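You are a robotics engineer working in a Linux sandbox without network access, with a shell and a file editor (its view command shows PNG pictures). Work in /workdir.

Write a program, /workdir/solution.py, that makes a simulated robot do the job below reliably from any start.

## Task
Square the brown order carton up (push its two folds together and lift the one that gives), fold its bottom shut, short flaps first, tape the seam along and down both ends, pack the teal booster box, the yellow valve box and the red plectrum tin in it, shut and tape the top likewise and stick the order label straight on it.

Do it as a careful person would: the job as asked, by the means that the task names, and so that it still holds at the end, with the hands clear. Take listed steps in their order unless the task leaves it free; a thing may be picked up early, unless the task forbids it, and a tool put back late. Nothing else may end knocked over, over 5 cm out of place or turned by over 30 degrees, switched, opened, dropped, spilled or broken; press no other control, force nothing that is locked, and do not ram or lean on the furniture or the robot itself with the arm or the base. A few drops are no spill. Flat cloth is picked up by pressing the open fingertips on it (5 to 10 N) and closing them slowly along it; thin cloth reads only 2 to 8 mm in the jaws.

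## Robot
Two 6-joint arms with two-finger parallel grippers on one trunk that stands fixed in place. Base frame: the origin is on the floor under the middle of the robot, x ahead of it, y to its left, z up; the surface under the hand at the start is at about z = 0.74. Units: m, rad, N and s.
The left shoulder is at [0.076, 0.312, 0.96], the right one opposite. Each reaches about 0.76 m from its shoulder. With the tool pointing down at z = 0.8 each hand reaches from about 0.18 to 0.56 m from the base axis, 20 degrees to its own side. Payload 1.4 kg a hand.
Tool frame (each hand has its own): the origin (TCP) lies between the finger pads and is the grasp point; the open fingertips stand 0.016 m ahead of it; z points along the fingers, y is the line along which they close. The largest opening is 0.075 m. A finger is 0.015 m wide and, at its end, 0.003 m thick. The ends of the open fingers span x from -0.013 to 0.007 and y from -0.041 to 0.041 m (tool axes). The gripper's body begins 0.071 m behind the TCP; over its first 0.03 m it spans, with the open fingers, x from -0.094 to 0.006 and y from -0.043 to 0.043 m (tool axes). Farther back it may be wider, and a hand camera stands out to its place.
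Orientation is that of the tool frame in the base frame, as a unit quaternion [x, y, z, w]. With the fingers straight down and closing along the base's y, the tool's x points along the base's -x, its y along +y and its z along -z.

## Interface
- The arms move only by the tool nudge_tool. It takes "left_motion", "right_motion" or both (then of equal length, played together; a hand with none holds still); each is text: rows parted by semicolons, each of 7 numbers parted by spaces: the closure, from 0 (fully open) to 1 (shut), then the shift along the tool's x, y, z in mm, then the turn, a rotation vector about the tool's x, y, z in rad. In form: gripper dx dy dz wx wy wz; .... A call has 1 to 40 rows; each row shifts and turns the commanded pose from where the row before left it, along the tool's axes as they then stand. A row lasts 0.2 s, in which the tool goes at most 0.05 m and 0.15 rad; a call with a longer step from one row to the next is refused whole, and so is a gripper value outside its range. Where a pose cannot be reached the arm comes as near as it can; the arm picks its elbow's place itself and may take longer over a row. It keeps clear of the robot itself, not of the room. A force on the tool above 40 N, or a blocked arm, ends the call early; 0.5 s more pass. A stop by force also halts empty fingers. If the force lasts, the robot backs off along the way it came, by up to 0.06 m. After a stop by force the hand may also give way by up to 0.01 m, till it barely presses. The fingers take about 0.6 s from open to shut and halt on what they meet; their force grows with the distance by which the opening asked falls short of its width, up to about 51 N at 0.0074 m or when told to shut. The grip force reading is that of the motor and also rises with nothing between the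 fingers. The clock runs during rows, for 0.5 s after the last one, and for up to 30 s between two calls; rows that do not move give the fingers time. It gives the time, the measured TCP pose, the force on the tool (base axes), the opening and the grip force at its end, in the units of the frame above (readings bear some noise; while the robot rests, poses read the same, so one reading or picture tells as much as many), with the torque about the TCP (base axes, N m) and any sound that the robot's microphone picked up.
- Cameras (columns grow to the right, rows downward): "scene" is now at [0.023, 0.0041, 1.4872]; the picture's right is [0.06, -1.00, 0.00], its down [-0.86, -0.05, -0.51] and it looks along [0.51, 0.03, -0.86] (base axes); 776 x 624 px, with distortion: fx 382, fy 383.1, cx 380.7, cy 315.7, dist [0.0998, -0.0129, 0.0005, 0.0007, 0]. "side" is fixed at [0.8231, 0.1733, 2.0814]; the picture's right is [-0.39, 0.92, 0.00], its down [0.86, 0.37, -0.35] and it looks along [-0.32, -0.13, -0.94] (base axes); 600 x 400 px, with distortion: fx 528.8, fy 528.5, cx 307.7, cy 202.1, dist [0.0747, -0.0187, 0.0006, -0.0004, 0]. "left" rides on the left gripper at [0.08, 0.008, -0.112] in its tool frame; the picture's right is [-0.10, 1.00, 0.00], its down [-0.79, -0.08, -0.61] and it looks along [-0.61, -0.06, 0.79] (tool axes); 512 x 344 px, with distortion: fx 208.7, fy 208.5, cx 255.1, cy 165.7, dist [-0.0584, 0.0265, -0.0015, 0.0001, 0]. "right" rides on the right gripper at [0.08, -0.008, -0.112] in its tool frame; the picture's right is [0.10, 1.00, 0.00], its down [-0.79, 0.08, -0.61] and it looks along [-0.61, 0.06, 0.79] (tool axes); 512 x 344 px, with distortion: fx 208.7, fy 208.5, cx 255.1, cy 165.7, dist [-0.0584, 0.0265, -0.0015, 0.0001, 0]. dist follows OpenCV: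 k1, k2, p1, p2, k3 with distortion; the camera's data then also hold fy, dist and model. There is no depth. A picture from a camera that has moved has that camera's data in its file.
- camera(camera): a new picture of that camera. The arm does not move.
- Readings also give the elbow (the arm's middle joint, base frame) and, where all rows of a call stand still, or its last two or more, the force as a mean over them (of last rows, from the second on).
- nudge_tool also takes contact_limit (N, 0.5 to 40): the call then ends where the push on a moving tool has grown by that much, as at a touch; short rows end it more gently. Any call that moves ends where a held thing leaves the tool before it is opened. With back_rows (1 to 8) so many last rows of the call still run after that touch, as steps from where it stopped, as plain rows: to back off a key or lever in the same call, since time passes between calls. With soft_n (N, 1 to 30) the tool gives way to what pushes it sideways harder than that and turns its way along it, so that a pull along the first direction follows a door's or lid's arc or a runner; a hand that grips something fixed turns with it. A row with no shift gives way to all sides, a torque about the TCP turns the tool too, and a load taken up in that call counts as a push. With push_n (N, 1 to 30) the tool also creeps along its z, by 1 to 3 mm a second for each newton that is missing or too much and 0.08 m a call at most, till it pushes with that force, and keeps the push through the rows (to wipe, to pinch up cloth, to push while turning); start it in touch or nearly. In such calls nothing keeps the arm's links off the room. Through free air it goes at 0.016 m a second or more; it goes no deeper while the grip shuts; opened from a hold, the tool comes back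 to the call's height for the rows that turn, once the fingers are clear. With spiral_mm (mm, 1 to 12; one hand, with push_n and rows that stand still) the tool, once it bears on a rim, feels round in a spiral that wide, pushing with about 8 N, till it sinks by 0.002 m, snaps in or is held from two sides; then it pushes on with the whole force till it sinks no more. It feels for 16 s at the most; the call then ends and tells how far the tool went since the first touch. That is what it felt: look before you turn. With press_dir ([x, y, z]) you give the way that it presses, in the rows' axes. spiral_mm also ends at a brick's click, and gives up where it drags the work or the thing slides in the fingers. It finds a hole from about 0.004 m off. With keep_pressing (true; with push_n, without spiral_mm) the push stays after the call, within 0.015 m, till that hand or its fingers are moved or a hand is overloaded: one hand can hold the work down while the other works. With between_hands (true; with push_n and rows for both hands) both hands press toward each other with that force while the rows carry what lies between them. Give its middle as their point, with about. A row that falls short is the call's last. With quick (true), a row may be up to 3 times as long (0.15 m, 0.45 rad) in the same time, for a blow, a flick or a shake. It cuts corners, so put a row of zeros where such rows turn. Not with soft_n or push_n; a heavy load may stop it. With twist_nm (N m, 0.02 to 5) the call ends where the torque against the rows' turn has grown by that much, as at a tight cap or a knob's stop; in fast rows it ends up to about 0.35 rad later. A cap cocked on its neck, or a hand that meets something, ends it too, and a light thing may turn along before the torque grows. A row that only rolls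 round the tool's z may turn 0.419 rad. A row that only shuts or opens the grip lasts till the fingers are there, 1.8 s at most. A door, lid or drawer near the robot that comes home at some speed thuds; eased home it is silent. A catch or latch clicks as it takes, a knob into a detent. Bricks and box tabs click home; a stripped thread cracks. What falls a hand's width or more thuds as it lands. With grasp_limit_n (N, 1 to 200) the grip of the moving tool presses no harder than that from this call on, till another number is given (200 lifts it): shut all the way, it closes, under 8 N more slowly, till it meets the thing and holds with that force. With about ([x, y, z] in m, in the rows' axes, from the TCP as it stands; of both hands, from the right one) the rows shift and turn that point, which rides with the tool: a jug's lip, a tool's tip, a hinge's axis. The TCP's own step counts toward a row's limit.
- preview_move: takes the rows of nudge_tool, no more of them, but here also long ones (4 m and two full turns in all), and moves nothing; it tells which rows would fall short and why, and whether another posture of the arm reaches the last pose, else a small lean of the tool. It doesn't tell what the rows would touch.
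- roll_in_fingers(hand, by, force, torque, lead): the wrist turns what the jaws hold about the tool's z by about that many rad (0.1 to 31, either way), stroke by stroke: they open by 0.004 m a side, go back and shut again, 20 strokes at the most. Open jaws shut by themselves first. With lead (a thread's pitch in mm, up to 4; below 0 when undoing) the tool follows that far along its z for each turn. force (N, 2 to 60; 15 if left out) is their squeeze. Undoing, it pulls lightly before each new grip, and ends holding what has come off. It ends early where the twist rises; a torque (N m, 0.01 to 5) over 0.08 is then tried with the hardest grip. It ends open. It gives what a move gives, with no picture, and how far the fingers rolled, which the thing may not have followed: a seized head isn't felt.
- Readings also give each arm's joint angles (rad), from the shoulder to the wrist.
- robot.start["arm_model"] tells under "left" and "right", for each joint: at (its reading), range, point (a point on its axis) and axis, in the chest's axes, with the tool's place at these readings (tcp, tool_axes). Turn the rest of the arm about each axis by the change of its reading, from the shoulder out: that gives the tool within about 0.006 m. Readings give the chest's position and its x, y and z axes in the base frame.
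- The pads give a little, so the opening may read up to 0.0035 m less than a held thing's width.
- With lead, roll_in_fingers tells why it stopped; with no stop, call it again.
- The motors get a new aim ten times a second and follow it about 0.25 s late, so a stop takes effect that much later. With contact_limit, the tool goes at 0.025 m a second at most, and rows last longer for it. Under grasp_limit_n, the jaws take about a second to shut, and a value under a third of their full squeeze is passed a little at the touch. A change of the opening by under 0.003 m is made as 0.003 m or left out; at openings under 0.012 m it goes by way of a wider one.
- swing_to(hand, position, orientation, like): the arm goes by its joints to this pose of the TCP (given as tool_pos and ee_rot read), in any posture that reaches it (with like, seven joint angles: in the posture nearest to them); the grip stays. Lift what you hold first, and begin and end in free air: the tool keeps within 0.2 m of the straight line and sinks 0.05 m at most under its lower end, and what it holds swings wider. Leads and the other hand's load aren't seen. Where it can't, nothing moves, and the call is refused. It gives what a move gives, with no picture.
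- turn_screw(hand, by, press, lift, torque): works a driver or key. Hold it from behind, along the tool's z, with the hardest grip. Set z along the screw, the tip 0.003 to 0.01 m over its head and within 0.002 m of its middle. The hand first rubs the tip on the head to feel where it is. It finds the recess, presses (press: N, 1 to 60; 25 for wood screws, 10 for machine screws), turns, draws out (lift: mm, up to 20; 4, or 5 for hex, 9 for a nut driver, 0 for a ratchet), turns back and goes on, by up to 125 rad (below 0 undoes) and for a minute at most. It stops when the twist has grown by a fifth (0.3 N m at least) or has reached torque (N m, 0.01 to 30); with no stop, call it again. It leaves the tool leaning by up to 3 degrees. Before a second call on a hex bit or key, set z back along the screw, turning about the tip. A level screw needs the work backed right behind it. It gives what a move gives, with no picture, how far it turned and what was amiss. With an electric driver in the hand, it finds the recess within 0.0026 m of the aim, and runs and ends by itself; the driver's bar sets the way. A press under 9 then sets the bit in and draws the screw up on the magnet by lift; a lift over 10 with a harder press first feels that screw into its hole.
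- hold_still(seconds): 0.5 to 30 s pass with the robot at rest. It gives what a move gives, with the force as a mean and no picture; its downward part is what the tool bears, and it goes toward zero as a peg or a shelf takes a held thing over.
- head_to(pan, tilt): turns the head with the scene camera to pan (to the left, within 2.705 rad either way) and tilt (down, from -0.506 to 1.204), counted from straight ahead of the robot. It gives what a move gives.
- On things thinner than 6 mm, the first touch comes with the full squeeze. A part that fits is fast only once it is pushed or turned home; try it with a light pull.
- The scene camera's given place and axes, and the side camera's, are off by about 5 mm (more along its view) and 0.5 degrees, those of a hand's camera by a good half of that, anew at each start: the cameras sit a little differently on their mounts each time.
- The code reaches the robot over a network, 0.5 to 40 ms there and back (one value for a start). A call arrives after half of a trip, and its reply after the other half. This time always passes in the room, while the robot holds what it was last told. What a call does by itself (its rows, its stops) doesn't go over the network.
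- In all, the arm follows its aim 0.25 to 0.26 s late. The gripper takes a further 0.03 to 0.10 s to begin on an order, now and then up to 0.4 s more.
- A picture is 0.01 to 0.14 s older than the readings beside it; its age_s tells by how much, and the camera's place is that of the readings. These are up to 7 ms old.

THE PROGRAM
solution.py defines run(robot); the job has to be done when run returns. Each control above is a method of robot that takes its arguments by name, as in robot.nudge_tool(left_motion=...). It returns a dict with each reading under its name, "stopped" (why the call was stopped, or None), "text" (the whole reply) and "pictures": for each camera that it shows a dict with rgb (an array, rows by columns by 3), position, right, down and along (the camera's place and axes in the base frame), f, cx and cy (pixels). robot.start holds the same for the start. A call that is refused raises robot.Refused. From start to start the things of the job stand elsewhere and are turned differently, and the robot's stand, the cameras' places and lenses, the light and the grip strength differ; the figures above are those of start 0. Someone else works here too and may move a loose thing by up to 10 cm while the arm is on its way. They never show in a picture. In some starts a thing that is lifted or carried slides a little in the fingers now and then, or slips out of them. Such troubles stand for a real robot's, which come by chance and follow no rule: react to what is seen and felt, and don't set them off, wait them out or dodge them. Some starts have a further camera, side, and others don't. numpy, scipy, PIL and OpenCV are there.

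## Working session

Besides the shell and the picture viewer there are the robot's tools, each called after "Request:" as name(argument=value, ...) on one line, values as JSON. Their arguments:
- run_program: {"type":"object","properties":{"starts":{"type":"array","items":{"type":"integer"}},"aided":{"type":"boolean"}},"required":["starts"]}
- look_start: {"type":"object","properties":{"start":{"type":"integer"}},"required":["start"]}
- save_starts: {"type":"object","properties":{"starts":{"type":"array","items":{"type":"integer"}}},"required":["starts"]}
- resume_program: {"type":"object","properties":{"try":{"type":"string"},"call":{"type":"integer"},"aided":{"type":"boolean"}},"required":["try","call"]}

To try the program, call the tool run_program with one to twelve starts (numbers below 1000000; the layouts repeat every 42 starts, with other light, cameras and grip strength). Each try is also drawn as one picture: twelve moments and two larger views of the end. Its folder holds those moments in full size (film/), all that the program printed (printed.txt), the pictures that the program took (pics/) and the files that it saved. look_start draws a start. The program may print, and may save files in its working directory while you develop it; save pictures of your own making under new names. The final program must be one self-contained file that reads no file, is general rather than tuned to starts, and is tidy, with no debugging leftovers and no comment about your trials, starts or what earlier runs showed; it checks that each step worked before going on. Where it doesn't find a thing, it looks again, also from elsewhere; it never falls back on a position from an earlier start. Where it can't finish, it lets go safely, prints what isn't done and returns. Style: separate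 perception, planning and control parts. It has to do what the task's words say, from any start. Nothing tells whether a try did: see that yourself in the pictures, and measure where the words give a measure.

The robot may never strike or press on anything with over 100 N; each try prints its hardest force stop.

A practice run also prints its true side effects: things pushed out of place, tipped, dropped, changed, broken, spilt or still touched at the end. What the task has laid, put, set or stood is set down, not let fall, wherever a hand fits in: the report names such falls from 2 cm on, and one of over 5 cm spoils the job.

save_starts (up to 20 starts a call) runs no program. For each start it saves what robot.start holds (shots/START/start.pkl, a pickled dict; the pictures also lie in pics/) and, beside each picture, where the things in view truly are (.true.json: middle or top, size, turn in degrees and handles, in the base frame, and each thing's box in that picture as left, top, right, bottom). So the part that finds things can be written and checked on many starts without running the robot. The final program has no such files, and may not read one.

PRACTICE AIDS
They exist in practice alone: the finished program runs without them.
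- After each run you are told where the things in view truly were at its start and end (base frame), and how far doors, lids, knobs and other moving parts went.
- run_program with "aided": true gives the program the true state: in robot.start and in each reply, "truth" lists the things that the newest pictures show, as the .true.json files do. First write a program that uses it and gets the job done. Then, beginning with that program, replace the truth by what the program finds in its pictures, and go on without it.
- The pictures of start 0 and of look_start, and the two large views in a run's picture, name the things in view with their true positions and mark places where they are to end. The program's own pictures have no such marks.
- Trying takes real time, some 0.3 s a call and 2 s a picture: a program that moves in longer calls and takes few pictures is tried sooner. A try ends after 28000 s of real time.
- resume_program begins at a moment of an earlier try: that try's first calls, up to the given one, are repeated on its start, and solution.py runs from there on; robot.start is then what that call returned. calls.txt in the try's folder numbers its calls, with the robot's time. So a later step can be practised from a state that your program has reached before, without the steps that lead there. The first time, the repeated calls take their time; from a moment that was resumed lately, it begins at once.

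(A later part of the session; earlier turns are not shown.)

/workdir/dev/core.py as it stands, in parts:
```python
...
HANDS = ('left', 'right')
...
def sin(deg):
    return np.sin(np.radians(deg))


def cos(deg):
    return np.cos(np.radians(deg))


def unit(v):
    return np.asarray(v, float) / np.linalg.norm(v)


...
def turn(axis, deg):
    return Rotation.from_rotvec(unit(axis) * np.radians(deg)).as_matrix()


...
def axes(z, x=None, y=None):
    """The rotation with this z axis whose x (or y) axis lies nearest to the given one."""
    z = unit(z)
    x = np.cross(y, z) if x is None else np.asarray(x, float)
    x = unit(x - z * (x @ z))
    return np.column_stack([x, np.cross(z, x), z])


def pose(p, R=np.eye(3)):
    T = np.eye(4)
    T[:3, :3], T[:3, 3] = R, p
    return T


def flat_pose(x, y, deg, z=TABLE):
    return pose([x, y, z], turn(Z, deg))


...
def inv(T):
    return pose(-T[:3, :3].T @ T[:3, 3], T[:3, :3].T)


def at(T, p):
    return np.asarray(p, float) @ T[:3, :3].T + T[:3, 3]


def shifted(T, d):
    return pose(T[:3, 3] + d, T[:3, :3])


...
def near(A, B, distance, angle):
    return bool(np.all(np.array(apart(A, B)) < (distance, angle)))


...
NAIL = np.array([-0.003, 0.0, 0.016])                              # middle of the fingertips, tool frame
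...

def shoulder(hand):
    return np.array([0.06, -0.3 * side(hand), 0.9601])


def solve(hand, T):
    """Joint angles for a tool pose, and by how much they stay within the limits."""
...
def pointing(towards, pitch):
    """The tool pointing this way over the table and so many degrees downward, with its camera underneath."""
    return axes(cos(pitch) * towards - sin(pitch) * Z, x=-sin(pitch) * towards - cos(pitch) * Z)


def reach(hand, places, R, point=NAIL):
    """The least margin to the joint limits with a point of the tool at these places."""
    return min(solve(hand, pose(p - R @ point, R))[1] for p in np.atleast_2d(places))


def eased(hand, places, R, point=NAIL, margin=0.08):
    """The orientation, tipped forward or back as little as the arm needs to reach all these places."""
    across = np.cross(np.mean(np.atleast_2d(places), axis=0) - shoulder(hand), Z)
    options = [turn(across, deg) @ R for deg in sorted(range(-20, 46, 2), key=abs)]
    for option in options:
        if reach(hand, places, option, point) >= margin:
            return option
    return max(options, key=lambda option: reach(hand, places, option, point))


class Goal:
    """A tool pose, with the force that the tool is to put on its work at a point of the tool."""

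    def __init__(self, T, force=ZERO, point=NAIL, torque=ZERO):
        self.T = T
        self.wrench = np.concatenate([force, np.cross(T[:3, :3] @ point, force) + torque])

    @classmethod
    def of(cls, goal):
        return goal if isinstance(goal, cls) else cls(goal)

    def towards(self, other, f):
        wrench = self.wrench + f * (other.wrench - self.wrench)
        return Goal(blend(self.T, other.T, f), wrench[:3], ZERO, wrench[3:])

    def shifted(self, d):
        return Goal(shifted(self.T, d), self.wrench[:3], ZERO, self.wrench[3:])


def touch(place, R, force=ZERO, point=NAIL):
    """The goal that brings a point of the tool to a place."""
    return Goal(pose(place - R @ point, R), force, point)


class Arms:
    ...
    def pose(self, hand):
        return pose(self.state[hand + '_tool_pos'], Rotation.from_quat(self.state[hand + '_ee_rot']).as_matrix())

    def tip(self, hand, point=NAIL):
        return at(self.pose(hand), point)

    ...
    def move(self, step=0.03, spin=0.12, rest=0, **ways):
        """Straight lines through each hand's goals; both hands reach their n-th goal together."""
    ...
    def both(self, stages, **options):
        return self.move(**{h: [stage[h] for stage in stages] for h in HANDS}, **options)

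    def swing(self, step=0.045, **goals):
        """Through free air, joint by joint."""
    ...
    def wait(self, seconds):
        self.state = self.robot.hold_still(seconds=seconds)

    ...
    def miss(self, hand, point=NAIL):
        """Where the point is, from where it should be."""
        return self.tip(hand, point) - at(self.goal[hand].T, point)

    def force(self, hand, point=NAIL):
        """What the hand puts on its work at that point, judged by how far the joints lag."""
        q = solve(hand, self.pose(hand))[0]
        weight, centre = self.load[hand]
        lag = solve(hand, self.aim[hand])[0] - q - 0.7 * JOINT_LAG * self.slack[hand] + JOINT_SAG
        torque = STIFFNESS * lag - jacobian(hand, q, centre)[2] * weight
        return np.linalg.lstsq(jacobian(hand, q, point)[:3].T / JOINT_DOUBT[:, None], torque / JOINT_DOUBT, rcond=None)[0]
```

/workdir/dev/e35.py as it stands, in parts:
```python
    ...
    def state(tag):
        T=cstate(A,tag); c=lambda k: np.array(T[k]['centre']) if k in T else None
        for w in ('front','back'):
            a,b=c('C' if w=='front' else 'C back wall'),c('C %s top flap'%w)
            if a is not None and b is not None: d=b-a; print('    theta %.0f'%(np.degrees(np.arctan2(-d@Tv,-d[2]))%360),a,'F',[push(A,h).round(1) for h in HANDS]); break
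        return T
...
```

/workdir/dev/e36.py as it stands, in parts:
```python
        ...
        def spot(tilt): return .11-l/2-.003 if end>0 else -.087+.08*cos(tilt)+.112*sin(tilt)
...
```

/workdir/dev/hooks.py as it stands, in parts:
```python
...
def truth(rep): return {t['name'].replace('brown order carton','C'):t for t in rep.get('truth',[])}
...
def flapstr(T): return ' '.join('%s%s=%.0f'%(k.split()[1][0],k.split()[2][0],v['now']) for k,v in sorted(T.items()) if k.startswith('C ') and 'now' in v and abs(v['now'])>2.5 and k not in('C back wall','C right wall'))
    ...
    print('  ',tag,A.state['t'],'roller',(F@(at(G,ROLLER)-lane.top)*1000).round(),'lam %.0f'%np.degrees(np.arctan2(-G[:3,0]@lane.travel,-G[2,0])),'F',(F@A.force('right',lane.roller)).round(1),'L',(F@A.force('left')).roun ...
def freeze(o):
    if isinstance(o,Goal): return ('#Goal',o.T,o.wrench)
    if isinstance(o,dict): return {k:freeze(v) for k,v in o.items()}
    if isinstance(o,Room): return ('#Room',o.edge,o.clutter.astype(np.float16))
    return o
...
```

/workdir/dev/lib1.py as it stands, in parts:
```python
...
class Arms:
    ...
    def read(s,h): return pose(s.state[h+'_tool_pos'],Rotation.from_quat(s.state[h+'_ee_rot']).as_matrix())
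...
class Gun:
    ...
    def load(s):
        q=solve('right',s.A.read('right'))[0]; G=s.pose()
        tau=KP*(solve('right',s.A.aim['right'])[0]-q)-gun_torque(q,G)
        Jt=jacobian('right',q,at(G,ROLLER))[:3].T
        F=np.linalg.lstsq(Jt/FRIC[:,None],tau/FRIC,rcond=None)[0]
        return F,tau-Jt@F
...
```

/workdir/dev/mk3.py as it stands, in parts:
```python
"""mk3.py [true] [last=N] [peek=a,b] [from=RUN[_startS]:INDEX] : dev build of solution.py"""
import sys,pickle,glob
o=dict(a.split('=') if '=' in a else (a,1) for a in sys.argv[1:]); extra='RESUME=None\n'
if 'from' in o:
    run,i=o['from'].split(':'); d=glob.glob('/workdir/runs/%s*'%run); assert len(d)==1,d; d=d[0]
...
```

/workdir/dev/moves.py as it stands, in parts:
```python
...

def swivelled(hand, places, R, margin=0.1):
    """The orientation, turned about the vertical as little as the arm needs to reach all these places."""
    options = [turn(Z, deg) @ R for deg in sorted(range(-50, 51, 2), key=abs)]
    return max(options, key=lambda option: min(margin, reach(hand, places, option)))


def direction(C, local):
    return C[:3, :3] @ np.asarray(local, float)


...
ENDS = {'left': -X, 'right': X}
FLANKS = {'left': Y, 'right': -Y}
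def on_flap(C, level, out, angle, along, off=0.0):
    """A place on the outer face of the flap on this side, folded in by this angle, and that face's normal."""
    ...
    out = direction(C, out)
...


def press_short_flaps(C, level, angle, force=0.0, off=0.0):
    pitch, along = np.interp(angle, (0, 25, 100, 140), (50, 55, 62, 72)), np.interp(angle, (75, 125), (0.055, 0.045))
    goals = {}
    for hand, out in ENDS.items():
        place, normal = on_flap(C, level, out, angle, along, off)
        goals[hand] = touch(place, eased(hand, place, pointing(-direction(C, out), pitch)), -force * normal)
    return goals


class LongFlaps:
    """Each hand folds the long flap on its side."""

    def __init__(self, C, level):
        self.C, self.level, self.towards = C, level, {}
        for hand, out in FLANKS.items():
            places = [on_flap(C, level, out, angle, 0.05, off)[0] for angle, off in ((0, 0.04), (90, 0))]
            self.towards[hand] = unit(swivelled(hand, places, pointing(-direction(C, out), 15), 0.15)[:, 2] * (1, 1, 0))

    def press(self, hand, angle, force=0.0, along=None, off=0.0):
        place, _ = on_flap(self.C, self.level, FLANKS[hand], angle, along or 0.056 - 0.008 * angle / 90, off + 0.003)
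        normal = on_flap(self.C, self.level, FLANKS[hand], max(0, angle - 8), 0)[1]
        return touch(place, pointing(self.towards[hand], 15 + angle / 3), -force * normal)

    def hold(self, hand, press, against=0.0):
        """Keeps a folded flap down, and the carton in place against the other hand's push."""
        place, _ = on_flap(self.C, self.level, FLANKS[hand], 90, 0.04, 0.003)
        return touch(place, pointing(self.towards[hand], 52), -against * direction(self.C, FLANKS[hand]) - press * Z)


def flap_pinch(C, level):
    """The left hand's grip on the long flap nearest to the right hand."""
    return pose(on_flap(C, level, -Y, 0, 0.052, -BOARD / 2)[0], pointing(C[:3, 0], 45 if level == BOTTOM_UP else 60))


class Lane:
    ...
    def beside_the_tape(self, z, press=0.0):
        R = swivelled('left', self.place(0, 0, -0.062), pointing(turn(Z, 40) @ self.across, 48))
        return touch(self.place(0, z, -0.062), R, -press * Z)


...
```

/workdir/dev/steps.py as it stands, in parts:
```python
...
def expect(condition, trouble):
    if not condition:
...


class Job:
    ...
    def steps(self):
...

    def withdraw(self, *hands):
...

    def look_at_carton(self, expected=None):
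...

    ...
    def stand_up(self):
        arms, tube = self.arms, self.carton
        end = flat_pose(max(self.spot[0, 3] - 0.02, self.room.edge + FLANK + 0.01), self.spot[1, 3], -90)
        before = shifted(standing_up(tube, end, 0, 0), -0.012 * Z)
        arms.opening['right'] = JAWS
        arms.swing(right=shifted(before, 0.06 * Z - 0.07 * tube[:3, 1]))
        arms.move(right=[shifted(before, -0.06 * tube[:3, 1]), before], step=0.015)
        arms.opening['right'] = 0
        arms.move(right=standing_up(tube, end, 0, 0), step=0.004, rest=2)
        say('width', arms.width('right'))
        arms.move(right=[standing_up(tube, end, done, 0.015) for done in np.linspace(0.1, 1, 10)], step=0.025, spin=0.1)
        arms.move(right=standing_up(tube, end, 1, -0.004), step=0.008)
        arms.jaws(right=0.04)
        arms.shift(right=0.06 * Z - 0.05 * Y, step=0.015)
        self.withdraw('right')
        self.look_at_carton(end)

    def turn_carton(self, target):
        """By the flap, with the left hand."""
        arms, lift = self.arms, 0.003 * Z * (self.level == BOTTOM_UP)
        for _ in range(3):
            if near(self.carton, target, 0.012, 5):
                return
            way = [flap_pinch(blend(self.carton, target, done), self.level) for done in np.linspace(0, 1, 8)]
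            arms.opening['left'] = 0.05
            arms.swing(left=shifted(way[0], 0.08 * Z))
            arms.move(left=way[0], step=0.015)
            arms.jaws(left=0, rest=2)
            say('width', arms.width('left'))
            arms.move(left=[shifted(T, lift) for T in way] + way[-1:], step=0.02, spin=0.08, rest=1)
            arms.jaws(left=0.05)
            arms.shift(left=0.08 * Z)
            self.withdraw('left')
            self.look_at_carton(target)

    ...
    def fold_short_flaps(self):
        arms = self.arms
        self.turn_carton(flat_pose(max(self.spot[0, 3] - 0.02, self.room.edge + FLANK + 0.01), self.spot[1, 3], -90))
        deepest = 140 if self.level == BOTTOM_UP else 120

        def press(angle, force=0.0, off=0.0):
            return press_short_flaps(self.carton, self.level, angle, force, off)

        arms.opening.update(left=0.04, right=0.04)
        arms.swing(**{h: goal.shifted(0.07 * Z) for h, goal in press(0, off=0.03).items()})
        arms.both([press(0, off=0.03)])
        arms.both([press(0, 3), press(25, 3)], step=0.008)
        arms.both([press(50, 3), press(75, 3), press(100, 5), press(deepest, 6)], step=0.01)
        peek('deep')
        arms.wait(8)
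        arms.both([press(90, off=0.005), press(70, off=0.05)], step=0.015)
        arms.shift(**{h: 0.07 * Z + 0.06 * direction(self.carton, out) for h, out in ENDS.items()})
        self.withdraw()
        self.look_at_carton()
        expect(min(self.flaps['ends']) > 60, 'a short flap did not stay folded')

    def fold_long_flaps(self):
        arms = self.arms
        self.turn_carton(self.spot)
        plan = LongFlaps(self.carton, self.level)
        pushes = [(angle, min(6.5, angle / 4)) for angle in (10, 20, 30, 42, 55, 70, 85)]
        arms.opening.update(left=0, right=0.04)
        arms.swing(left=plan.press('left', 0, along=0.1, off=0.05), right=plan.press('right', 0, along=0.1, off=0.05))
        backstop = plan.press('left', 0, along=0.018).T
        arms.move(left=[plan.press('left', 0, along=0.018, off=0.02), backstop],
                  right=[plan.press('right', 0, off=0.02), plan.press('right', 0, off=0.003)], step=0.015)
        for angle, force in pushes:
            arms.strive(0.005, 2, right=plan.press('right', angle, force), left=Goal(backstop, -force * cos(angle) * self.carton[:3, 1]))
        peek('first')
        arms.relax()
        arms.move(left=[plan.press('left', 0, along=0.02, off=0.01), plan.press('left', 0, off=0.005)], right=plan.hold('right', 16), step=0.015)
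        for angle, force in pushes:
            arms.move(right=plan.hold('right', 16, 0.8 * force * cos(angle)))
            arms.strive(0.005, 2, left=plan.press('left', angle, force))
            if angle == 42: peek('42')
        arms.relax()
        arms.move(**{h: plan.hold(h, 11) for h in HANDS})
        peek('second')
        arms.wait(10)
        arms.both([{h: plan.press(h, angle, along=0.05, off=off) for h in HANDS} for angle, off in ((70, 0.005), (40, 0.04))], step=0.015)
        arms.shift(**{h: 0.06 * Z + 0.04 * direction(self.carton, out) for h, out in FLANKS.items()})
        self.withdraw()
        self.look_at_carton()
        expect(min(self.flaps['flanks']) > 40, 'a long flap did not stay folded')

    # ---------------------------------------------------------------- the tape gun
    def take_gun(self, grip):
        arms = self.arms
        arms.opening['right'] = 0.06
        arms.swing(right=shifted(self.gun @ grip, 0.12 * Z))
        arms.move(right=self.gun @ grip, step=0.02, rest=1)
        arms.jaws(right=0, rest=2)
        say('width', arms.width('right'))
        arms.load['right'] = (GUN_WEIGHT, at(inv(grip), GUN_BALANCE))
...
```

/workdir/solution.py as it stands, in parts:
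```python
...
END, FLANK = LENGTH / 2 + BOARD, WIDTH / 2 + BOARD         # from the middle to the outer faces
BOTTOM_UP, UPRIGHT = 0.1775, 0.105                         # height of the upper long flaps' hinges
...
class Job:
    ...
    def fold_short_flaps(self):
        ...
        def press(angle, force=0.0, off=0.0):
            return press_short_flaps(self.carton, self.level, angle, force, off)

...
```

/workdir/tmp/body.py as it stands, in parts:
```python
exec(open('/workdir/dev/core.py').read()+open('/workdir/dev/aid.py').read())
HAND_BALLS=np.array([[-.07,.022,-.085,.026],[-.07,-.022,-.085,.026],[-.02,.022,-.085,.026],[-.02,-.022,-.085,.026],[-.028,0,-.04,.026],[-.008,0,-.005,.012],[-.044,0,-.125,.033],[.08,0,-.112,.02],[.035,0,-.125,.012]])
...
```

```bash
cd /workdir; head -22 runs/063*/printed.txt | cut -c1-200
```

```text
0:survey 0.0 real 0
   look 4.5 [0.425, -0.006, 0.742] -67.0 0 
   look 4.5 [0.425, -0.006, 0.742] -67.0 0 
   look 4.5 [0.425, -0.006, 0.742] -67.0 0 
1:straighten_blank 4.5 real 7
   look 4.5 [0.425, -0.006, 0.742] -67.0 0 
   look 21.1 [0.435, 0.035, 0.742] -91.0 0 
2:square_up 21.1 real 25
   rise -0.003
   2 31.3 [0.435, 0.042, 0.742] -91.0 0  miss [-2 -2 -1] [ 0 10  0] F [ -1 -10  -4] [0 8 2]
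   12 32.6 [0.435, 0.042, 0.742] -91.0 0 lw=11 miss [-2 -4  0] [-1 11 -1] F [ -1 -15  -4] [ 0 13  2]
   14 33.8 [0.436, 0.042, 0.742] -91.0 0 lw=13 miss [-2 -6  0] [-1 14  2] F [ -1 -20  -4] [ 0 19  2]
   25 35.2 [0.436, 0.041, 0.742] -91.0 0 lw=28 miss [-2 -6 -1] [-1 16  9] F [ -1 -18  -4] [ 1 17 -2]
   35 36.5 [0.436, 0.041, 0.742] -91.0 0 lw=39 miss [-2 -4 -1] [-1 17 10] F [ -1 -14  -4] [ 1 12 -3]
   50 38.1 [0.436, 0.04, 0.742] -91.0 0 lw=56 miss [-2 -3 -1] [-1 20 11] F [ -1 -11  -4] [ 0  8 -3]
   65 39.7 [0.436, 0.04, 0.743] -91.0 0 lw=72 miss [-2 -2 -1] [-1 23 10] F [-1 -9 -4] [ 0  4 -3]
   80 41.2 [0.435, 0.039, 0.743] -91.0 1 lw=86 miss [-2 -2 -1] [-2 19  5] F [ 0 -7 -4] [ 0  2 -3]
   straddle 42.6 [0.435, 0.039, 0.743] -91.0 1 lw=93 miss [-1  0 -2] [-1 16 25] F [-1 -3 -5] [ 1  3 -7]
   left off 48.3 [0.436, 0.016, 0.742] -91.0 0 lw=100 miss [4 0 1] [ 1 20 23] F [-1  0  0] [ 1  0 -9]
   over 51.1 [0.436, 0.006, 0.742] -92.0 0 lw=135 miss [-2  0  2] [ 5 15 17] F [ 0  0 -1] [  0   1 -10]
   look 67.9 [0.435, -0.006, 0.742] -92.0 0 lw=92
3:stand_up 67.9 real 87
```

View /workdir/runs/063_start33/film.png

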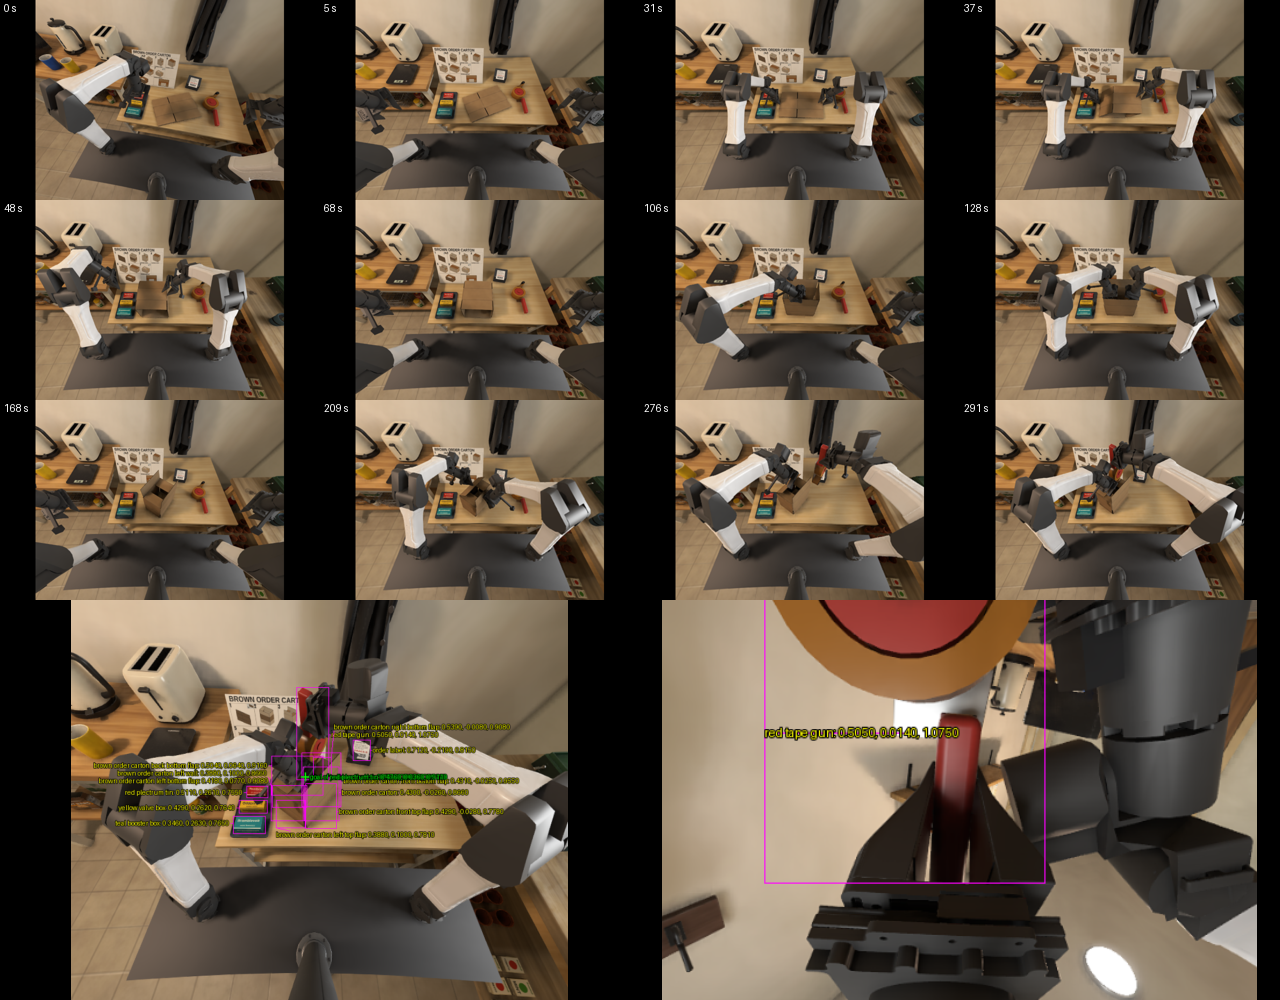

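```bash
cd /workdir; cat > dev/lg3.py <<'EOF'
"""lg3.py RUN t0 t1 [x y yaw [z]] : goals and tips in a frame"""
import sys,glob,pickle
exec(''.join(open('/workdir/dev/'+f+'.py').read() for f in ('core','things')))
np.set_printoptions(precision=1,suppress=True,linewidth=200)
d=glob.glob('/workdir/runs/%s*'%sys.argv[1])[0]; a=[float(v) for v in sys.argv[2:]]
C=flat_pose(*a[2:]) if len(a)>2 else np.eye(4); I=inv(C)
class R: pass
for l in pickle.load(open(d+'/log.pkl','rb')):
    if 'aim' in l and a[0]<=l['t']<=a[1]:
        out=['%.1f'%l['t']]
        for h in HANDS:
            s=l['state']; T=pose(s[h+'_tool_pos'],Rotation.from_quat(s[h+'_ee_rot']).as_matrix()); G,w=l['goal'][h]
            out+=[h[0].upper(),(at(I@G,NAIL)*1000).round().astype(int),'is',(at(I@T,NAIL)*1000).round().astype(int),'aim',((at(I@l['aim'][h],NAIL)-at(I@T,NAIL))*1000).round().astype(int),'w%.0f'%(s[h+'_width']*1000)]
        print(*out)
EOF
python3 dev/lg3.py 063 170 212 .439 -.0186 -33 .9175; python3 - <<'EOF'
import pickle
for l in pickle.load(open('/workdir/runs/063_start33/log.pkl','rb')):
    if 'truth' in l and l['t'] in (168.1,238.6): print(l['t'],[(k,v.get('now'),v.get('centre')) for k,v in l['truth'].items() if k[0]=='C'])
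EOF
```

```text
174.5 L [  0 131 100] is [ 26 140 100] aim [5 3 1] w0 R [   0 -132  100] is [  -2 -132  102] aim [-3  1  2] w40
177.0 L [ 0 81 18] is [ 5 82 16] aim [-5 -2  5] w0 R [  0 -85  56] is [  0 -85  54] aim [4 6 7] w40
178.1 L [ 0 81 18] is [ 5 75 15] aim [-8 -6  8] w0 R [  0 -72  55] is [  0 -68  62] aim [ 2  3 -1] w40
179.0 L [ 0 81 18] is [ 2 76 17] aim [-9 -2  9] w0 R [  0 -72  55] is [  0 -70  59] aim [ 3  2 -4] w40
180.0 L [ 0 81 18] is [-1 77 18] aim [-8  1  8] w0 R [  0 -72  55] is [ -1 -71  54] aim [ 3  1 -2] w40
180.9 L [ 0 81 18] is [-2 77 18] aim [-9 -8 10] w0 R [  0 -63  53] is [ -2 -64  47] aim [3 6 3] w40
181.8 L [ 0 81 18] is [-2 77 18] aim [-7 -5 10] w0 R [  0 -63  53] is [ -1 -64  48] aim [3 7 7] w40
182.7 L [ 0 81 18] is [-2 82 18] aim [ -7 -10  11] w0 R [  0 -54  49] is [ -1 -56  44] aim [2 8 6] w40
183.7 L [ 0 81 18] is [-2 82 18] aim [ -5 -11  11] w0 R [  0 -54  49] is [  0 -56  44] aim [1 9 9] w40
184.6 L [ 0 81 18] is [ 4 88 19] aim [ -9 -13   9] w0 R [  0 -45  42] is [ -4 -52  31] aim [ 4 12 10] w40
185.5 L [ 0 81 18] is [ 4 88 19] aim [-12 -18   9] w0 R [  0 -45  42] is [ -1 -50  35] aim [ 4 15 15] w40
186.4 L [ 0 81 18] is [-2 86 19] aim [-10 -22   8] w0 R [  0 -45  42] is [ -1 -50  35] aim [ 4 18 20] w40
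187.4 L [ 0 81 18] is [-1 91 19] aim [-10 -22   7] w0 R [  0 -38  33] is [ -1 -49  19] aim [ 3 20 17] w40
188.3 L [ 0 81 18] is [ 2 92 19] aim [-13 -30   6] w0 R [  0 -38  33] is [  0 -47  21] aim [ 2 27 27] w40
189.2 L [ 0 81 18] is [ 1 90 19] aim [-13 -36   6] w0 R [  0 -38  33] is [ -1 -46  22] aim [ 2 32 37] w40
190.4 L [ 0 81 18] is [ 4 93 18] aim [-15 -33   5] w0 R [  0 -32  21] is [ -6 -43   8] aim [ 6 30 27] w40
191.3 L [ 0 81 18] is [ 3 93 19] aim [-18 -41   5] w0 R [  0 -32  21] is [ -5 -43   9] aim [ 9 39 38] w40
192.2 L [ 0 81 18] is [ 2 91 20] aim [-20 -47   4] w0 R [  0 -32  21] is [ -4 -42  10] aim [10 46 49] w40
193.1 L [ 0 81 18] is [ 3 92 20] aim [-18 -42   1] w0 R [  0 -29   9] is [ -2 -42  -1] aim [ 9 44 36] w40
194.1 L [ 0 81 18] is [ 3 92 20] aim [-21 -50   1] w0 R [  0 -29   9] is [ -3 -42   0] aim [ 9 51 41] w40
195.0 L [ 0 81 18] is [ 3 91 20] aim [-25 -56   0] w0 R [  0 -29   9] is [ -3 -42  -1] aim [ 6 51 40] w40
197.5 L [ 0 86 56] is [ 5 93 49] aim [-5 -9 18] w0 R [  0 -37   5] is [ -26 -109  -62] aim [ 1  3 -2] w40
198.3 L [ 0 86 56] is [ 5 93 52] aim [-5 -9 16] w0 R [  0 -37   5] is [ -25 -108  -62] aim [ 3 15  1] w40
199.4 L [ 0 72 55] is [ 7 83 54] aim [-10 -24   6] w0 R [  0 -37   5] is [ -25 -108  -62] aim [ 3 15  1] w40
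200.3 L [ 0 72 55] is [ 6 80 55] aim [-16 -30   7] w0 R [  0 -37   5] is [ -25 -109  -62] aim [ 3 16  1] w40
201.2 L [ 0 72 55] is [ 4 79 55] aim [-19 -35   7] w0 R [  0 -37   5] is [ -25 -109  -62] aim [ 3 16  1] w40
201.9 L [ 0 72 55] is [ 4 79 55] aim [-19 -35   7] w0 R [  0 -37   5] is [ -25 -109  -62] aim [ 5 27  5] w40
202.9 L [ 0 63 53] is [ 3 60 61] aim [-24 -36  -4] w0 R [  0 -37   5] is [ -25 -109  -62] aim [ 5 28  5] w40
203.8 L [ 0 63 53] is [ 1 60 60] aim [-24 -33  -9] w0 R [  0 -37   5] is [ -25 -109  -62] aim [ 5 28  5] w40
204.8 L [ 0 63 53] is [-2 59 58] aim [-22 -31 -13] w0 R [  0 -37   5] is [ -25 -109  -62] aim [ 5 28  5] w40
205.6 L [ 0 63 53] is [-4 59 58] aim [-21 -30 -12] w0 R [  0 -37   5] is [ -25 -109  -62] aim [ 6 32  7] w40
206.5 L [ 0 54 49] is [-4 49 49] aim [-25 -33 -13] w0 R [  0 -37   5] is [ -25 -109  -62] aim [ 6 32  7] w40
207.4 L [ 0 54 49] is [-3 50 48] aim [-23 -30 -13] w0 R [  0 -37   5] is [ -25 -109  -62] aim [ 6 32  7] w40
208.1 L [ 0 54 49] is [-3 50 48] aim [-23 -30 -13] w0 R [  0 -37   5] is [ -25 -109  -62] aim [ 5 28  6] w40
209.1 L [ 0 45 42] is [-1 46 37] aim [-25 -28 -15] w0 R [  0 -37   5] is [ -25 -107  -62] aim [ 5 27  6] w40
210.0 L [ 0 45 42] is [-1 46 37] aim [-24 -29 -11] w0 R [  0 -37   5] is [ -25 -107  -62] aim [ 5 27  6] w40
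210.7 L [ 0 45 42] is [-1 46 37] aim [-24 -29 -11] w0 R [  0 -37   5] is [ -25 -108  -62] aim [ 4 21  4] w40
211.6 L [ 0 38 33] is [-1 41 30] aim [-24 -26 -11] w0 R [  0 -37   5] is [ -25 -108  -62] aim [ 4 21  4] w40
168.1 [('C', None, [0.397, -0.083, 0.866]), ('C inside', None, None), ('C front bottom flap', 0.0, [0.397, -0.083, 0.955]), ('C left wall', 87.4, [0.348, 0.041, 0.866]), ('C left bottom flap', 97.5, [0.379, 0.019, 0.908])]
238.6 [('C', None, [0.425, -0.033, 0.866]), ('C inside', None, None), ('C left wall', 87.4, [0.383, 0.093, 0.866]), ('C left bottom flap', 97.2, [0.412, 0.07, 0.908]), ('C left top flap', 1.0, [0.383, 0.093, 0.782])]
```

```bash
cd /workdir; python3 - <<'EOF'
import re
def sub(f,a,b,n=1):
    s=open(f).read(); assert s.count(a)>=1,(f,a); open(f,'w').write(s.replace(a,b) if n==0 else s.replace(a,b,n))
def between(f,a,b,new):
    s=open(f).read(); i=s.index(a); j=s.index(b,i); open(f,'w').write(s[:i]+new+s[j:])
between('dev/core.py','def eased(','class Goal','''def eased(hand, places, R, point=NAIL, margin=0.08, axis=None):
    """The orientation, turned as little as the arm needs to reach all these places: forward or back, or about an axis."""
    if axis is None:
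        axis = np.cross(np.mean(np.atleast_2d(places), axis=0) - shoulder(hand), Z)
    options = [turn(axis, deg) @ R for deg in sorted(range(-46, 47, 2), key=abs)]
    for option in options:
        if reach(hand, places, option, point) >= margin:
            return option
    return max(options, key=lambda option: reach(hand, places, option, point))


''')
between('dev/moves.py','def swivelled','def direction','')
between('dev/moves.py','class LongFlaps','def flap_pinch','''class LongFlap:
    """One hand folds the long flap on its side, the other stands against the opposite wall. Each pushes along the
    line from its wrist to its tip, in which the arm is stiffest."""

    def __init__(self, C, level, hand):
        self.C, self.level, self.hand, self.other = C, level, hand, other_hand(hand)

    def _press(self, hand, angle, along, force, off, least_pitch):
        place, normal = on_flap(self.C, self.level, FLANKS[hand], angle, along, off)
        facing = on_flap(self.C, self.level, FLANKS[hand], np.clip(angle, least_pitch, 75), 0)[1]
        R = axes(sin(13) * self.C[:3, 0] - cos(13) * facing, x=-self.C[:3, 0])
        return touch(place, eased(hand, place, R, margin=0.15, axis=R[:, 1]), -force * normal)

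    def goals(self, angle, force=0.0, off=0.0, wall_off=0.0, shift=0.0):
        flap = self._press(self.hand, angle, 0.058 - 0.008 * angle / 90, force, off, 5)
        return {self.hand: flap.shifted(-shift * direction(self.C, FLANKS[self.hand])),
                self.other: self._press(self.other, 0, -0.01, force * cos(angle), wall_off, 10)}


''')
sub('dev/moves.py',"R = swivelled('left', self.place(0, 0, -0.062), pointing(turn(Z, 40) @ self.across, 48))","R = eased('left', self.place(0, 0, -0.062), pointing(turn(Z, 40) @ self.across, 48), axis=Z)")
sub('dev/core.py','def shoulder(hand):','''def other_hand(hand):
    return HANDS[hand == 'left']


def shoulder(hand):''')
between('dev/steps.py','    def fold_long_flaps','    # ---------------------------------------------------------------- the tape gun','''    def fold_long_flaps(self):
        self.turn_carton(self.spot)
        self.arms.opening.update(left=0, right=0)
        for hand in ('right', 'left'):
            self.fold_long_flap(hand)
        expect(min(self.flaps['flanks']) > 40, 'a long flap did not stay folded')

    def fold_long_flap(self, hand):
        arms, plan = self.arms, LongFlap(self.carton, self.level, hand)
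        inward = -direction(self.carton, FLANKS[hand])
        arms.swing(**{h: goal.shifted(0.04 * Z) for h, goal in plan.goals(0, off=0.05, wall_off=0.05).items()})
        arms.both([plan.goals(0, off=0.015, wall_off=0.015)], step=0.02)
        arms.both([plan.goals(0, 0.5, off=0.002)], step=0.008, rest=1)
        shift = 0.0
        for angle in (12, 25, 40, 55, 70, 82, 90):
            arms.both([plan.goals(angle, min(7, 1 + angle / 4), shift=shift)], step=0.008, rest=1)
            shift = arms.miss(plan.other) @ inward
            fpeek(angle, plan)
        arms.both([plan.goals(90, 10, shift=shift)])
        fpeek('hold', plan)
        arms.wait(9)
        arms.both([plan.goals(65, off=0.005, shift=shift), plan.goals(35, off=0.03, wall_off=0.03)], step=0.015)
        arms.both([{h: goal.shifted(0.04 * Z) for h, goal in plan.goals(0, off=0.05, wall_off=0.05).items()}])
        self.withdraw()
        self.look_at_carton()

''')
sub('dev/steps.py',"""        arms.both([press(90, off=0.005), press(70, off=0.05)], step=0.015)
        arms.shift(**{h: 0.07 * Z + 0.06 * direction(self.carton, out) for h, out in ENDS.items()})
""","""        arms.both([press(90, off=0.005), press(70, off=0.05)], step=0.015)
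        arms.move(**clear)
""")
sub('dev/steps.py',"""        arms.swing(**{h: goal.shifted(0.07 * Z) for h, goal in press(0, off=0.03).items()})
""","""        clear = {h: goal.shifted(0.05 * Z) for h, goal in press(0, off=0.04).items()}
        arms.swing(**clear)
""")
sub('dev/moves.py',"goals[hand] = touch(place, eased(hand, place, pointing(-direction(C, out), pitch)), -force * normal)","goals[hand] = touch(place, eased(hand, place, pointing(-direction(C, out), pitch), margin=0.15), -force * normal)")
sub('dev/steps.py',"def turn_carton(self, target):","def turn_carton(self, target, within=0.012):")
sub('dev/steps.py',"if near(self.carton, target, 0.012, 5):","if near(self.carton, target, within, 5):")
sub('dev/steps.py',"self.turn_carton(flat_pose(max(self.spot[0, 3] - 0.02, self.room.edge + FLANK + 0.01), self.spot[1, 3], -90))","self.turn_carton(crosswise(self.room, self.spot), within=0.025)")
sub('dev/steps.py',"end = flat_pose(max(self.spot[0, 3] - 0.02, self.room.edge + FLANK + 0.01), self.spot[1, 3], -90)","end = shifted(crosswise(self.room, self.spot), 0.01 * X)")
open('dev/plan.py','a').write('''

def crosswise(room, spot):
    """The carton's pose for folding the short flaps, with one towards either hand."""
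    return flat_pose(max(spot[0, 3] - 0.02, room.edge + FLANK + 0.01), spot[1, 3], -90)
''')
sub('dev/hooks.py','def freeze','''def fpeek(tag,plan):
    A=JOB[0].arms; T={}; I=inv(shifted(plan.C,plan.level*Z))
    if any(p in TAG[0] for p in PEEK):
        T=truth(A.robot.camera(camera='scene'))
    c=T.get('C',{})
    print('  ',tag,A.state['t'],*([(at(I,c['centre'])*1000).round(),c.get('yaw'),c.get('tilt'),flapstr(T)] if T else []),*[x for h in HANDS for x in (h[0].upper(),(at(I,A.tip(h))*1000).round().astype(int),(I[:3,:3]@A.miss(h)*1000).round().astype(int),(I[:3,:3]@A.force(h)).round().astype(int))])
def freeze''')
open('dev/ed.py','w').write('''def sub(f,a,b,n=1):
    f='/workdir/dev/'+f+'.py'; s=open(f).read(); assert s.count(a)>=1,(f,a); open(f,'w').write(s.replace(a,b) if n==0 else s.replace(a,b,n))
def between(f,a,b,new):
    f='/workdir/dev/'+f+'.py'; s=open(f).read(); i=s.index(a); j=s.index(b,i) if b else len(s); open(f,'w').write(s[:i]+new+s[j:])
def add(f,new): open('/workdir/dev/'+f+'.py','a').write(new)
''')
EOF
python3 dev/mk3.py true last=7 peek=long,tape,turn from=063:5; python3 -c "
exec(open('solution.py').read())
for lv in (BOTTOM_UP,UPRIGHT):
  for x,y,a in ((.43,-.02,-30),(.48,-.08,-30),(.395,.05,-40)):
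    for h in HANDS:
        p=LongFlap(flat_pose(x,y,a),lv,h)
        o=[]
        for an in (0,25,55,90):
            g=p.goals(an,5)[h]; o.append('%.0f/%.2f'%(np.degrees(np.arccos(g.T[:3,2]@unit(g.wrench[:3]))),solve(h,g.T)[1]))
        g=p.goals(0,5)[p.other]; print(lv,x,h,*o,'back %.0f/%.2f'%(np.degrees(np.arccos(g.T[:3,2]@unit(g.wrench[:3]))),solve(p.other,g.T)[1]),[round(solve(k,g.shifted(.04*Z).T)[1],2) for k,g in p.goals(0,off=.05,wall_off=.05).items()])
"
```

```text
resume 063_start33 call 72 146.9 146.9
0.1775 0.43 left 31/0.15 17/0.22 15/0.20 20/0.17 back 13/0.17 [np.float64(0.15), np.float64(0.21)]
0.1775 0.43 right 14/0.28 13/0.56 13/0.94 20/0.68 back 29/0.16 [np.float64(0.23), np.float64(0.15)]
0.1775 0.48 left 25/0.15 25/0.21 29/0.22 32/0.20 back 16/0.30 [np.float64(0.16), np.float64(0.39)]
0.1775 0.48 right 14/0.40 13/0.72 13/1.04 20/0.66 back 23/0.16 [np.float64(0.44), np.float64(0.16)]
0.1775 0.395 left 51/0.18 27/0.16 15/0.20 20/0.41 back 15/0.15 [np.float64(0.15), np.float64(0.26)]
0.1775 0.395 right 14/0.19 13/0.51 13/0.56 20/0.56 back 48/0.15 [np.float64(0.23), np.float64(0.15)]
0.105 0.43 left 31/0.15 13/0.18 13/0.34 20/0.38 back 12/0.15 [np.float64(0.15), np.float64(0.36)]
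0.105 0.43 right 10/0.17 13/0.43 13/0.92 20/0.94 back 29/0.16 [np.float64(0.29), np.float64(0.15)]
0.105 0.48 left 25/0.15 21/0.16 23/0.20 27/0.18 back 11/0.16 [np.float64(0.16), np.float64(0.33)]
0.105 0.48 right 7/0.15 13/0.60 13/1.04 20/0.92 back 23/0.16 [np.float64(0.37), np.float64(0.16)]
0.105 0.395 left 51/0.18 23/0.18 13/0.40 20/0.67 back 58/0.17 [np.float64(0.15), np.float64(0.28)]
0.105 0.395 right 59/0.15 13/0.38 13/0.56 20/0.56 back 48/0.15 [np.float64(0.13), np.float64(0.15)]
```

```bash
cd /workdir; python3 - <<'EOF'
exec(open('dev/ed.py').read())
sub('moves','def _press(self, hand, angle, along, force, off, least_pitch):','def _press(self, hand, angle, along, force, off):')
sub('moves','np.clip(angle, least_pitch, 75)','np.clip(angle, 15, 75)')
sub('moves','force, off, 5)','force, off)')
sub('moves','wall_off, 10)','wall_off)')
EOF
python3 dev/mk3.py true last=7 peek=long,tape,turn from=063:5; python3 -c "
exec(open('solution.py').read())
for lv in (BOTTOM_UP,UPRIGHT):
  for x,y,a in ((.43,-.02,-30),(.48,-.08,-30),(.395,.05,-40)):
    for h in HANDS:
        p=LongFlap(flat_pose(x,y,a),lv,h)
        o=[]
        for an in (0,25,55,90):
            g=p.goals(an,5)[h]; o.append('%.0f/%.2f'%(np.degrees(np.arccos(g.T[:3,2]@unit(g.wrench[:3]))),solve(h,g.T)[1]))
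        g=p.goals(0,5)[p.other]; print(lv,x,h,*o,'back %.0f/%.2f'%(np.degrees(np.arccos(g.T[:3,2]@unit(g.wrench[:3]))),solve(p.other,g.T)[1]))
"
```

```text
resume 063_start33 call 72 146.9 146.9
0.1775 0.43 left 24/0.17 17/0.22 15/0.20 20/0.17 back 20/0.29
0.1775 0.43 right 20/0.37 13/0.56 13/0.94 20/0.68 back 23/0.17
0.1775 0.48 left 29/0.24 25/0.21 29/0.22 32/0.20 back 20/0.47
0.1775 0.48 right 20/0.55 13/0.72 13/1.04 20/0.66 back 27/0.24
0.1775 0.395 left 38/0.18 27/0.16 15/0.20 20/0.41 back 20/0.20
0.1775 0.395 right 20/0.29 13/0.51 13/0.56 20/0.56 back 36/0.19
0.105 0.43 left 23/0.17 13/0.18 13/0.34 20/0.38 back 15/0.16
0.105 0.43 right 20/0.28 13/0.43 13/0.92 20/0.94 back 23/0.21
0.105 0.48 left 27/0.24 21/0.16 23/0.20 27/0.18 back 20/0.21
0.105 0.48 right 20/0.47 13/0.60 13/1.04 20/0.92 back 26/0.15
0.105 0.395 left 34/0.15 23/0.18 13/0.40 20/0.67 back 26/0.17
0.105 0.395 right 20/0.20 13/0.38 13/0.56 20/0.56 back 32/0.16
```

Request:
resume_program(try="063_start33", call=72, aided=true)

```text
start 33: the program ran to its end; ended at 237 s after 56 calls; force stops 0; side effects: none; picture: runs/064_start33/film.png
truly, at the start (base frame, m): brown order carton middle [0.425, -0.006, 0.742], turned -67.0 degrees; teal booster box middle [0.346, 0.263, 0.765], turned -91.0 degrees; brown order carton inside top [0.384, -0.023, 0.818], turned -67.0 degrees; yellow valve box middle [0.429, 0.262, 0.764], turned -91.0 degrees; red plectrum tin middle [0.511, 0.261, 0.755], turned -91.0 degrees; order label middle [0.712, -0.219, 0.815], turned -103.0 degrees; cress seedling middle [0.25, -0.72, 0.913], turned 80.0 degrees; order tray middle [0.428, 0.262, 0.746], turned -91.0 degrees; brown order carton left bottom flap middle [0.334, -0.007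, 0.748], turned to 0.0 degrees (shut 90.0, open 0.0); brown order carton left wall middle [0.412, 0.027, 0.748], turned to 2.0 degrees (shut 90.0, open 0.0); red tape gun middle [0.496, -0.372, 0.769], turned 0.0 degrees; brown order carton front bottom flap middle [0.344, -0.041, 0.742], turned to 0.0 degrees (shut 90.0, open 0.0); brown order carton left top flap middle [0.49, 0.06, 0.748], turned to 0.0 degrees (shut 90.0, open 0.0); brown order carton right bottom flap middle [0.42, -0.209, 0.744], turned to -0.0 degrees (shut 90.0, open 0.0); brown order carton back bottom flap middle [0.402, -0.179, 0.751], turned to 0.0 degrees (shut 90.0, open 0.0); brown order carton front top flap middle [0.507, 0.029, 0.742], turned to 0.0 degrees (shut 90.0, open 0.0)
truly, at the end (base frame, m): brown order carton middle [0.399, -0.058, 0.866], turned -37.0 degrees; teal booster box middle [0.346, 0.263, 0.765], turned -91.0 degrees; brown order carton inside top [0.445, 0.003, 0.911], turned -37.0 degrees; yellow valve box middle [0.429, 0.262, 0.764], turned -91.0 degrees; red plectrum tin middle [0.511, 0.261, 0.755], turned -91.0 degrees; order label middle [0.712, -0.219, 0.815], turned -103.0 degrees; cress seedling middle [0.25, -0.72, 0.913], turned 80.0 degrees; kitchen scale tare button middle [0.544, 0.545, 0.899], slid to -0.0 (shut 0.0, open 0.002); order tray middle [0.428, 0.262, 0.746], turned -91.0 degrees; red tape gun middle [0.496, -0.372, 0.769], turned 0.0 degrees; brown order carton left wall middle [0.359, 0.069, 0.866], turned to 87.4 degrees (shut 90.0, open 0.0); brown order carton front bottom flap middle [0.399, -0.058, 0.955], turned to 1.3 degrees (shut 90.0, open 0.0); brown order carton left bottom flap middle [0.388, 0.044, 0.908], turned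 to 97.3 degrees (shut 90.0, open 0.0)
truly, parts that move: brown order carton left bottom flap turns from 90 (shut) to 0 (open) degrees: 0 at the start, 0 to 161.9 on the way, 97.3 at the end; brown order carton left wall turns from 90 (shut) to 0 (open) degrees: 2 at the start, 2 to 135 on the way, 87.4 at the end; brown order carton front bottom flap turns from 90 (shut) to 0 (open) degrees: 0 at the start, -0.1 to 11.2 on the way, 1.3 at the end; brown order carton left top flap turns from 90 (shut) to 0 (open) degrees: 0 at the start, 0 to 4.4 on the way, 1 at the end; brown order carton right bottom flap turns from 90 (shut) to 0 (open) degrees: -0 at the start, -0 to 160.5 on the way, 96.8 at the end; brown order carton back bottom flap turns from 90 (shut) to 0 (open) degrees: 0 at the start, -19.4 to 18 on the way, 3.3 at the end; brown order carton front top flap turns from 90 (shut) to 0 (open) degrees: 0 at the start, -2.9 to 4 on the way, -0.3 at the end; kitchen scale tare button slides from 0 (shut) to 2 (open) mm: -0 at the start, -0 to -0 on the way, -0 at the end
5:fold_long_flaps 146.9 real 0
   width 0.0025
   look 167.9 [0.398, -0.084, 0.866] -33.0 90 lw=87
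   12 175.9 [ -1. -77. -50.] -33.0 90 bb=-7 fb=6 lb=98 lw=87 rb=97 L [-1 70 -3] [-1 -8  7] [-1 -2  0] R [ -2 -67  54] [-2  0 -2] [ 0  5 -1]
   25 177.1 [-15. -81. -40.] -38.0 94 bb=-7 fb=10 lb=98 lw=87 rb=97 L [ 0 70 -3] [ 0 -9  7] [-1 -4  0] R [ -4 -63  47] [-4  0 -4] [ 0  5 -3]
   40 178.5 [-14. -73. -40.] -38.0 94 bb=-6 bt=3 fb=4 lb=98 lw=87 rb=97 L [ 0 77 -3] [ 0 -2  7] [ 0 -5 -1] R [ -9 -67  16] [ -9 -15 -26] [ 1  6 -3]
   55 179.8 [-18. -64. -51.] -40.0 90 bb=-6 bt=6 fb=3 lb=98 lw=87 rb=97 L [ 3 82 -2] [3 4 8] [-1 -5 -1] R [-13 -64   2] [-13 -28 -29] [ 1  6 -4]
   70 181.2 [-16. -62. -51.] -40.0 90 bb=-6 bt=5 fb=6 lb=98 lw=87 rb=97 L [ 3 84 -4] [3 6 6] [-1 -4 -1] R [-12 -64  -7] [-12 -39 -27] [ 1  5 -4]
   82 182.4 [-16. -62. -51.] -40.0 90 bb=-6 bt=5 fb=11 lb=98 lw=87 rb=97 L [ 2 85 -4] [2 6 6] [ 0 -3 -1] R [-12 -64  -7] [-12 -43 -16] [ 1  5 -8]
   90 183.3 [-16. -61. -51.] -40.0 90 bb=-6 bt=6 fb=11 lb=98 lw=87 rb=97 L [ 3 87 -4] [3 8 6] [ 0 -3 -1] R [-12 -63  -7] [-12 -42  -9] [  1   5 -11]
   hold 184.1 [-16. -61. -51.] -40.0 90 bb=-6 bt=6 fb=11 lb=98 lw=87 rb=97 L [ 3 87 -4] [3 8 6] [ 0 -3 -1] R [-12 -63  -8] [-12 -44  -9] [  1   5 -14]
   look 201.6 [0.385, -0.077, 0.866] -38.0 90 lb=97 lw=87
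   12 210.6 [ -0. -78. -51.] -38.0 90 bb=7 lb=97 lw=88 rb=97 L [-2 61 62] [-2 -6  6] [ 0 -3 -1] R [  1 -75  -9] [1 3 1] [0 1 0]
   25 211.8 [ -0. -78. -51.] -38.0 90 bb=18 lb=97 lw=87 rb=97 L [-3 51 53] [-3 -7  2] [-1 -5 -3] R [  1 -75  -8] [1 3 2] [0 4 0]
   40 213.2 [ -0. -78. -51.] -38.0 90 bb=15 lb=97 lw=87 rb=97 L [ 2 61 27] [  2  15 -16] [-1 -8 -3] R [  1 -75  -9] [1 3 1] [0 2 0]
   55 214.5 [ -0. -78. -51.] -38.0 90 bb=13 lb=97 lw=87 rb=97 L [ 3 64 22] [  3  26 -10] [ 0 -8 -6] R [  1 -75  -9] [1 3 1] [0 1 0]
   70 215.9 [ -0. -80. -51.] -38.0 90 bb=6 lb=97 lw=87 rb=97 L [ 5 67 10] [  5  35 -10] [-1 -7 -5] R [  1 -76  -9] [1 3 1] [0 1 0]
   82 217.1 [ -0. -80. -51.] -38.0 90 bb=9 lb=97 lw=87 rb=97 L [ 4 67  3] [ 4 37 -6] [ 0 -6 -7] R [  1 -76  -9] [1 3 1] [ 0  0 -1]
   90 218.0 [ -0. -80. -51.] -38.0 90 bb=9 lb=97 lw=87 rb=97 L [ 5 67  3] [ 5 38  1] [ 1 -5 -9] R [  1 -76  -9] [1 3 1] [ 0 -1 -1]
   hold 218.8 [ -0. -80. -51.] -38.0 90 bb=9 lb=97 lw=87 rb=97 L [ 5 67  2] [ 5 38  0] [  0  -5 -12] R [  1 -76  -9] [1 3 1] [ 0 -1 -1]
   look 237.4 [0.399, -0.058, 0.866] -37.0 90 lb=97 lw=87
FAILED 5:fold_long_flaps a long flap did not stay folded
```

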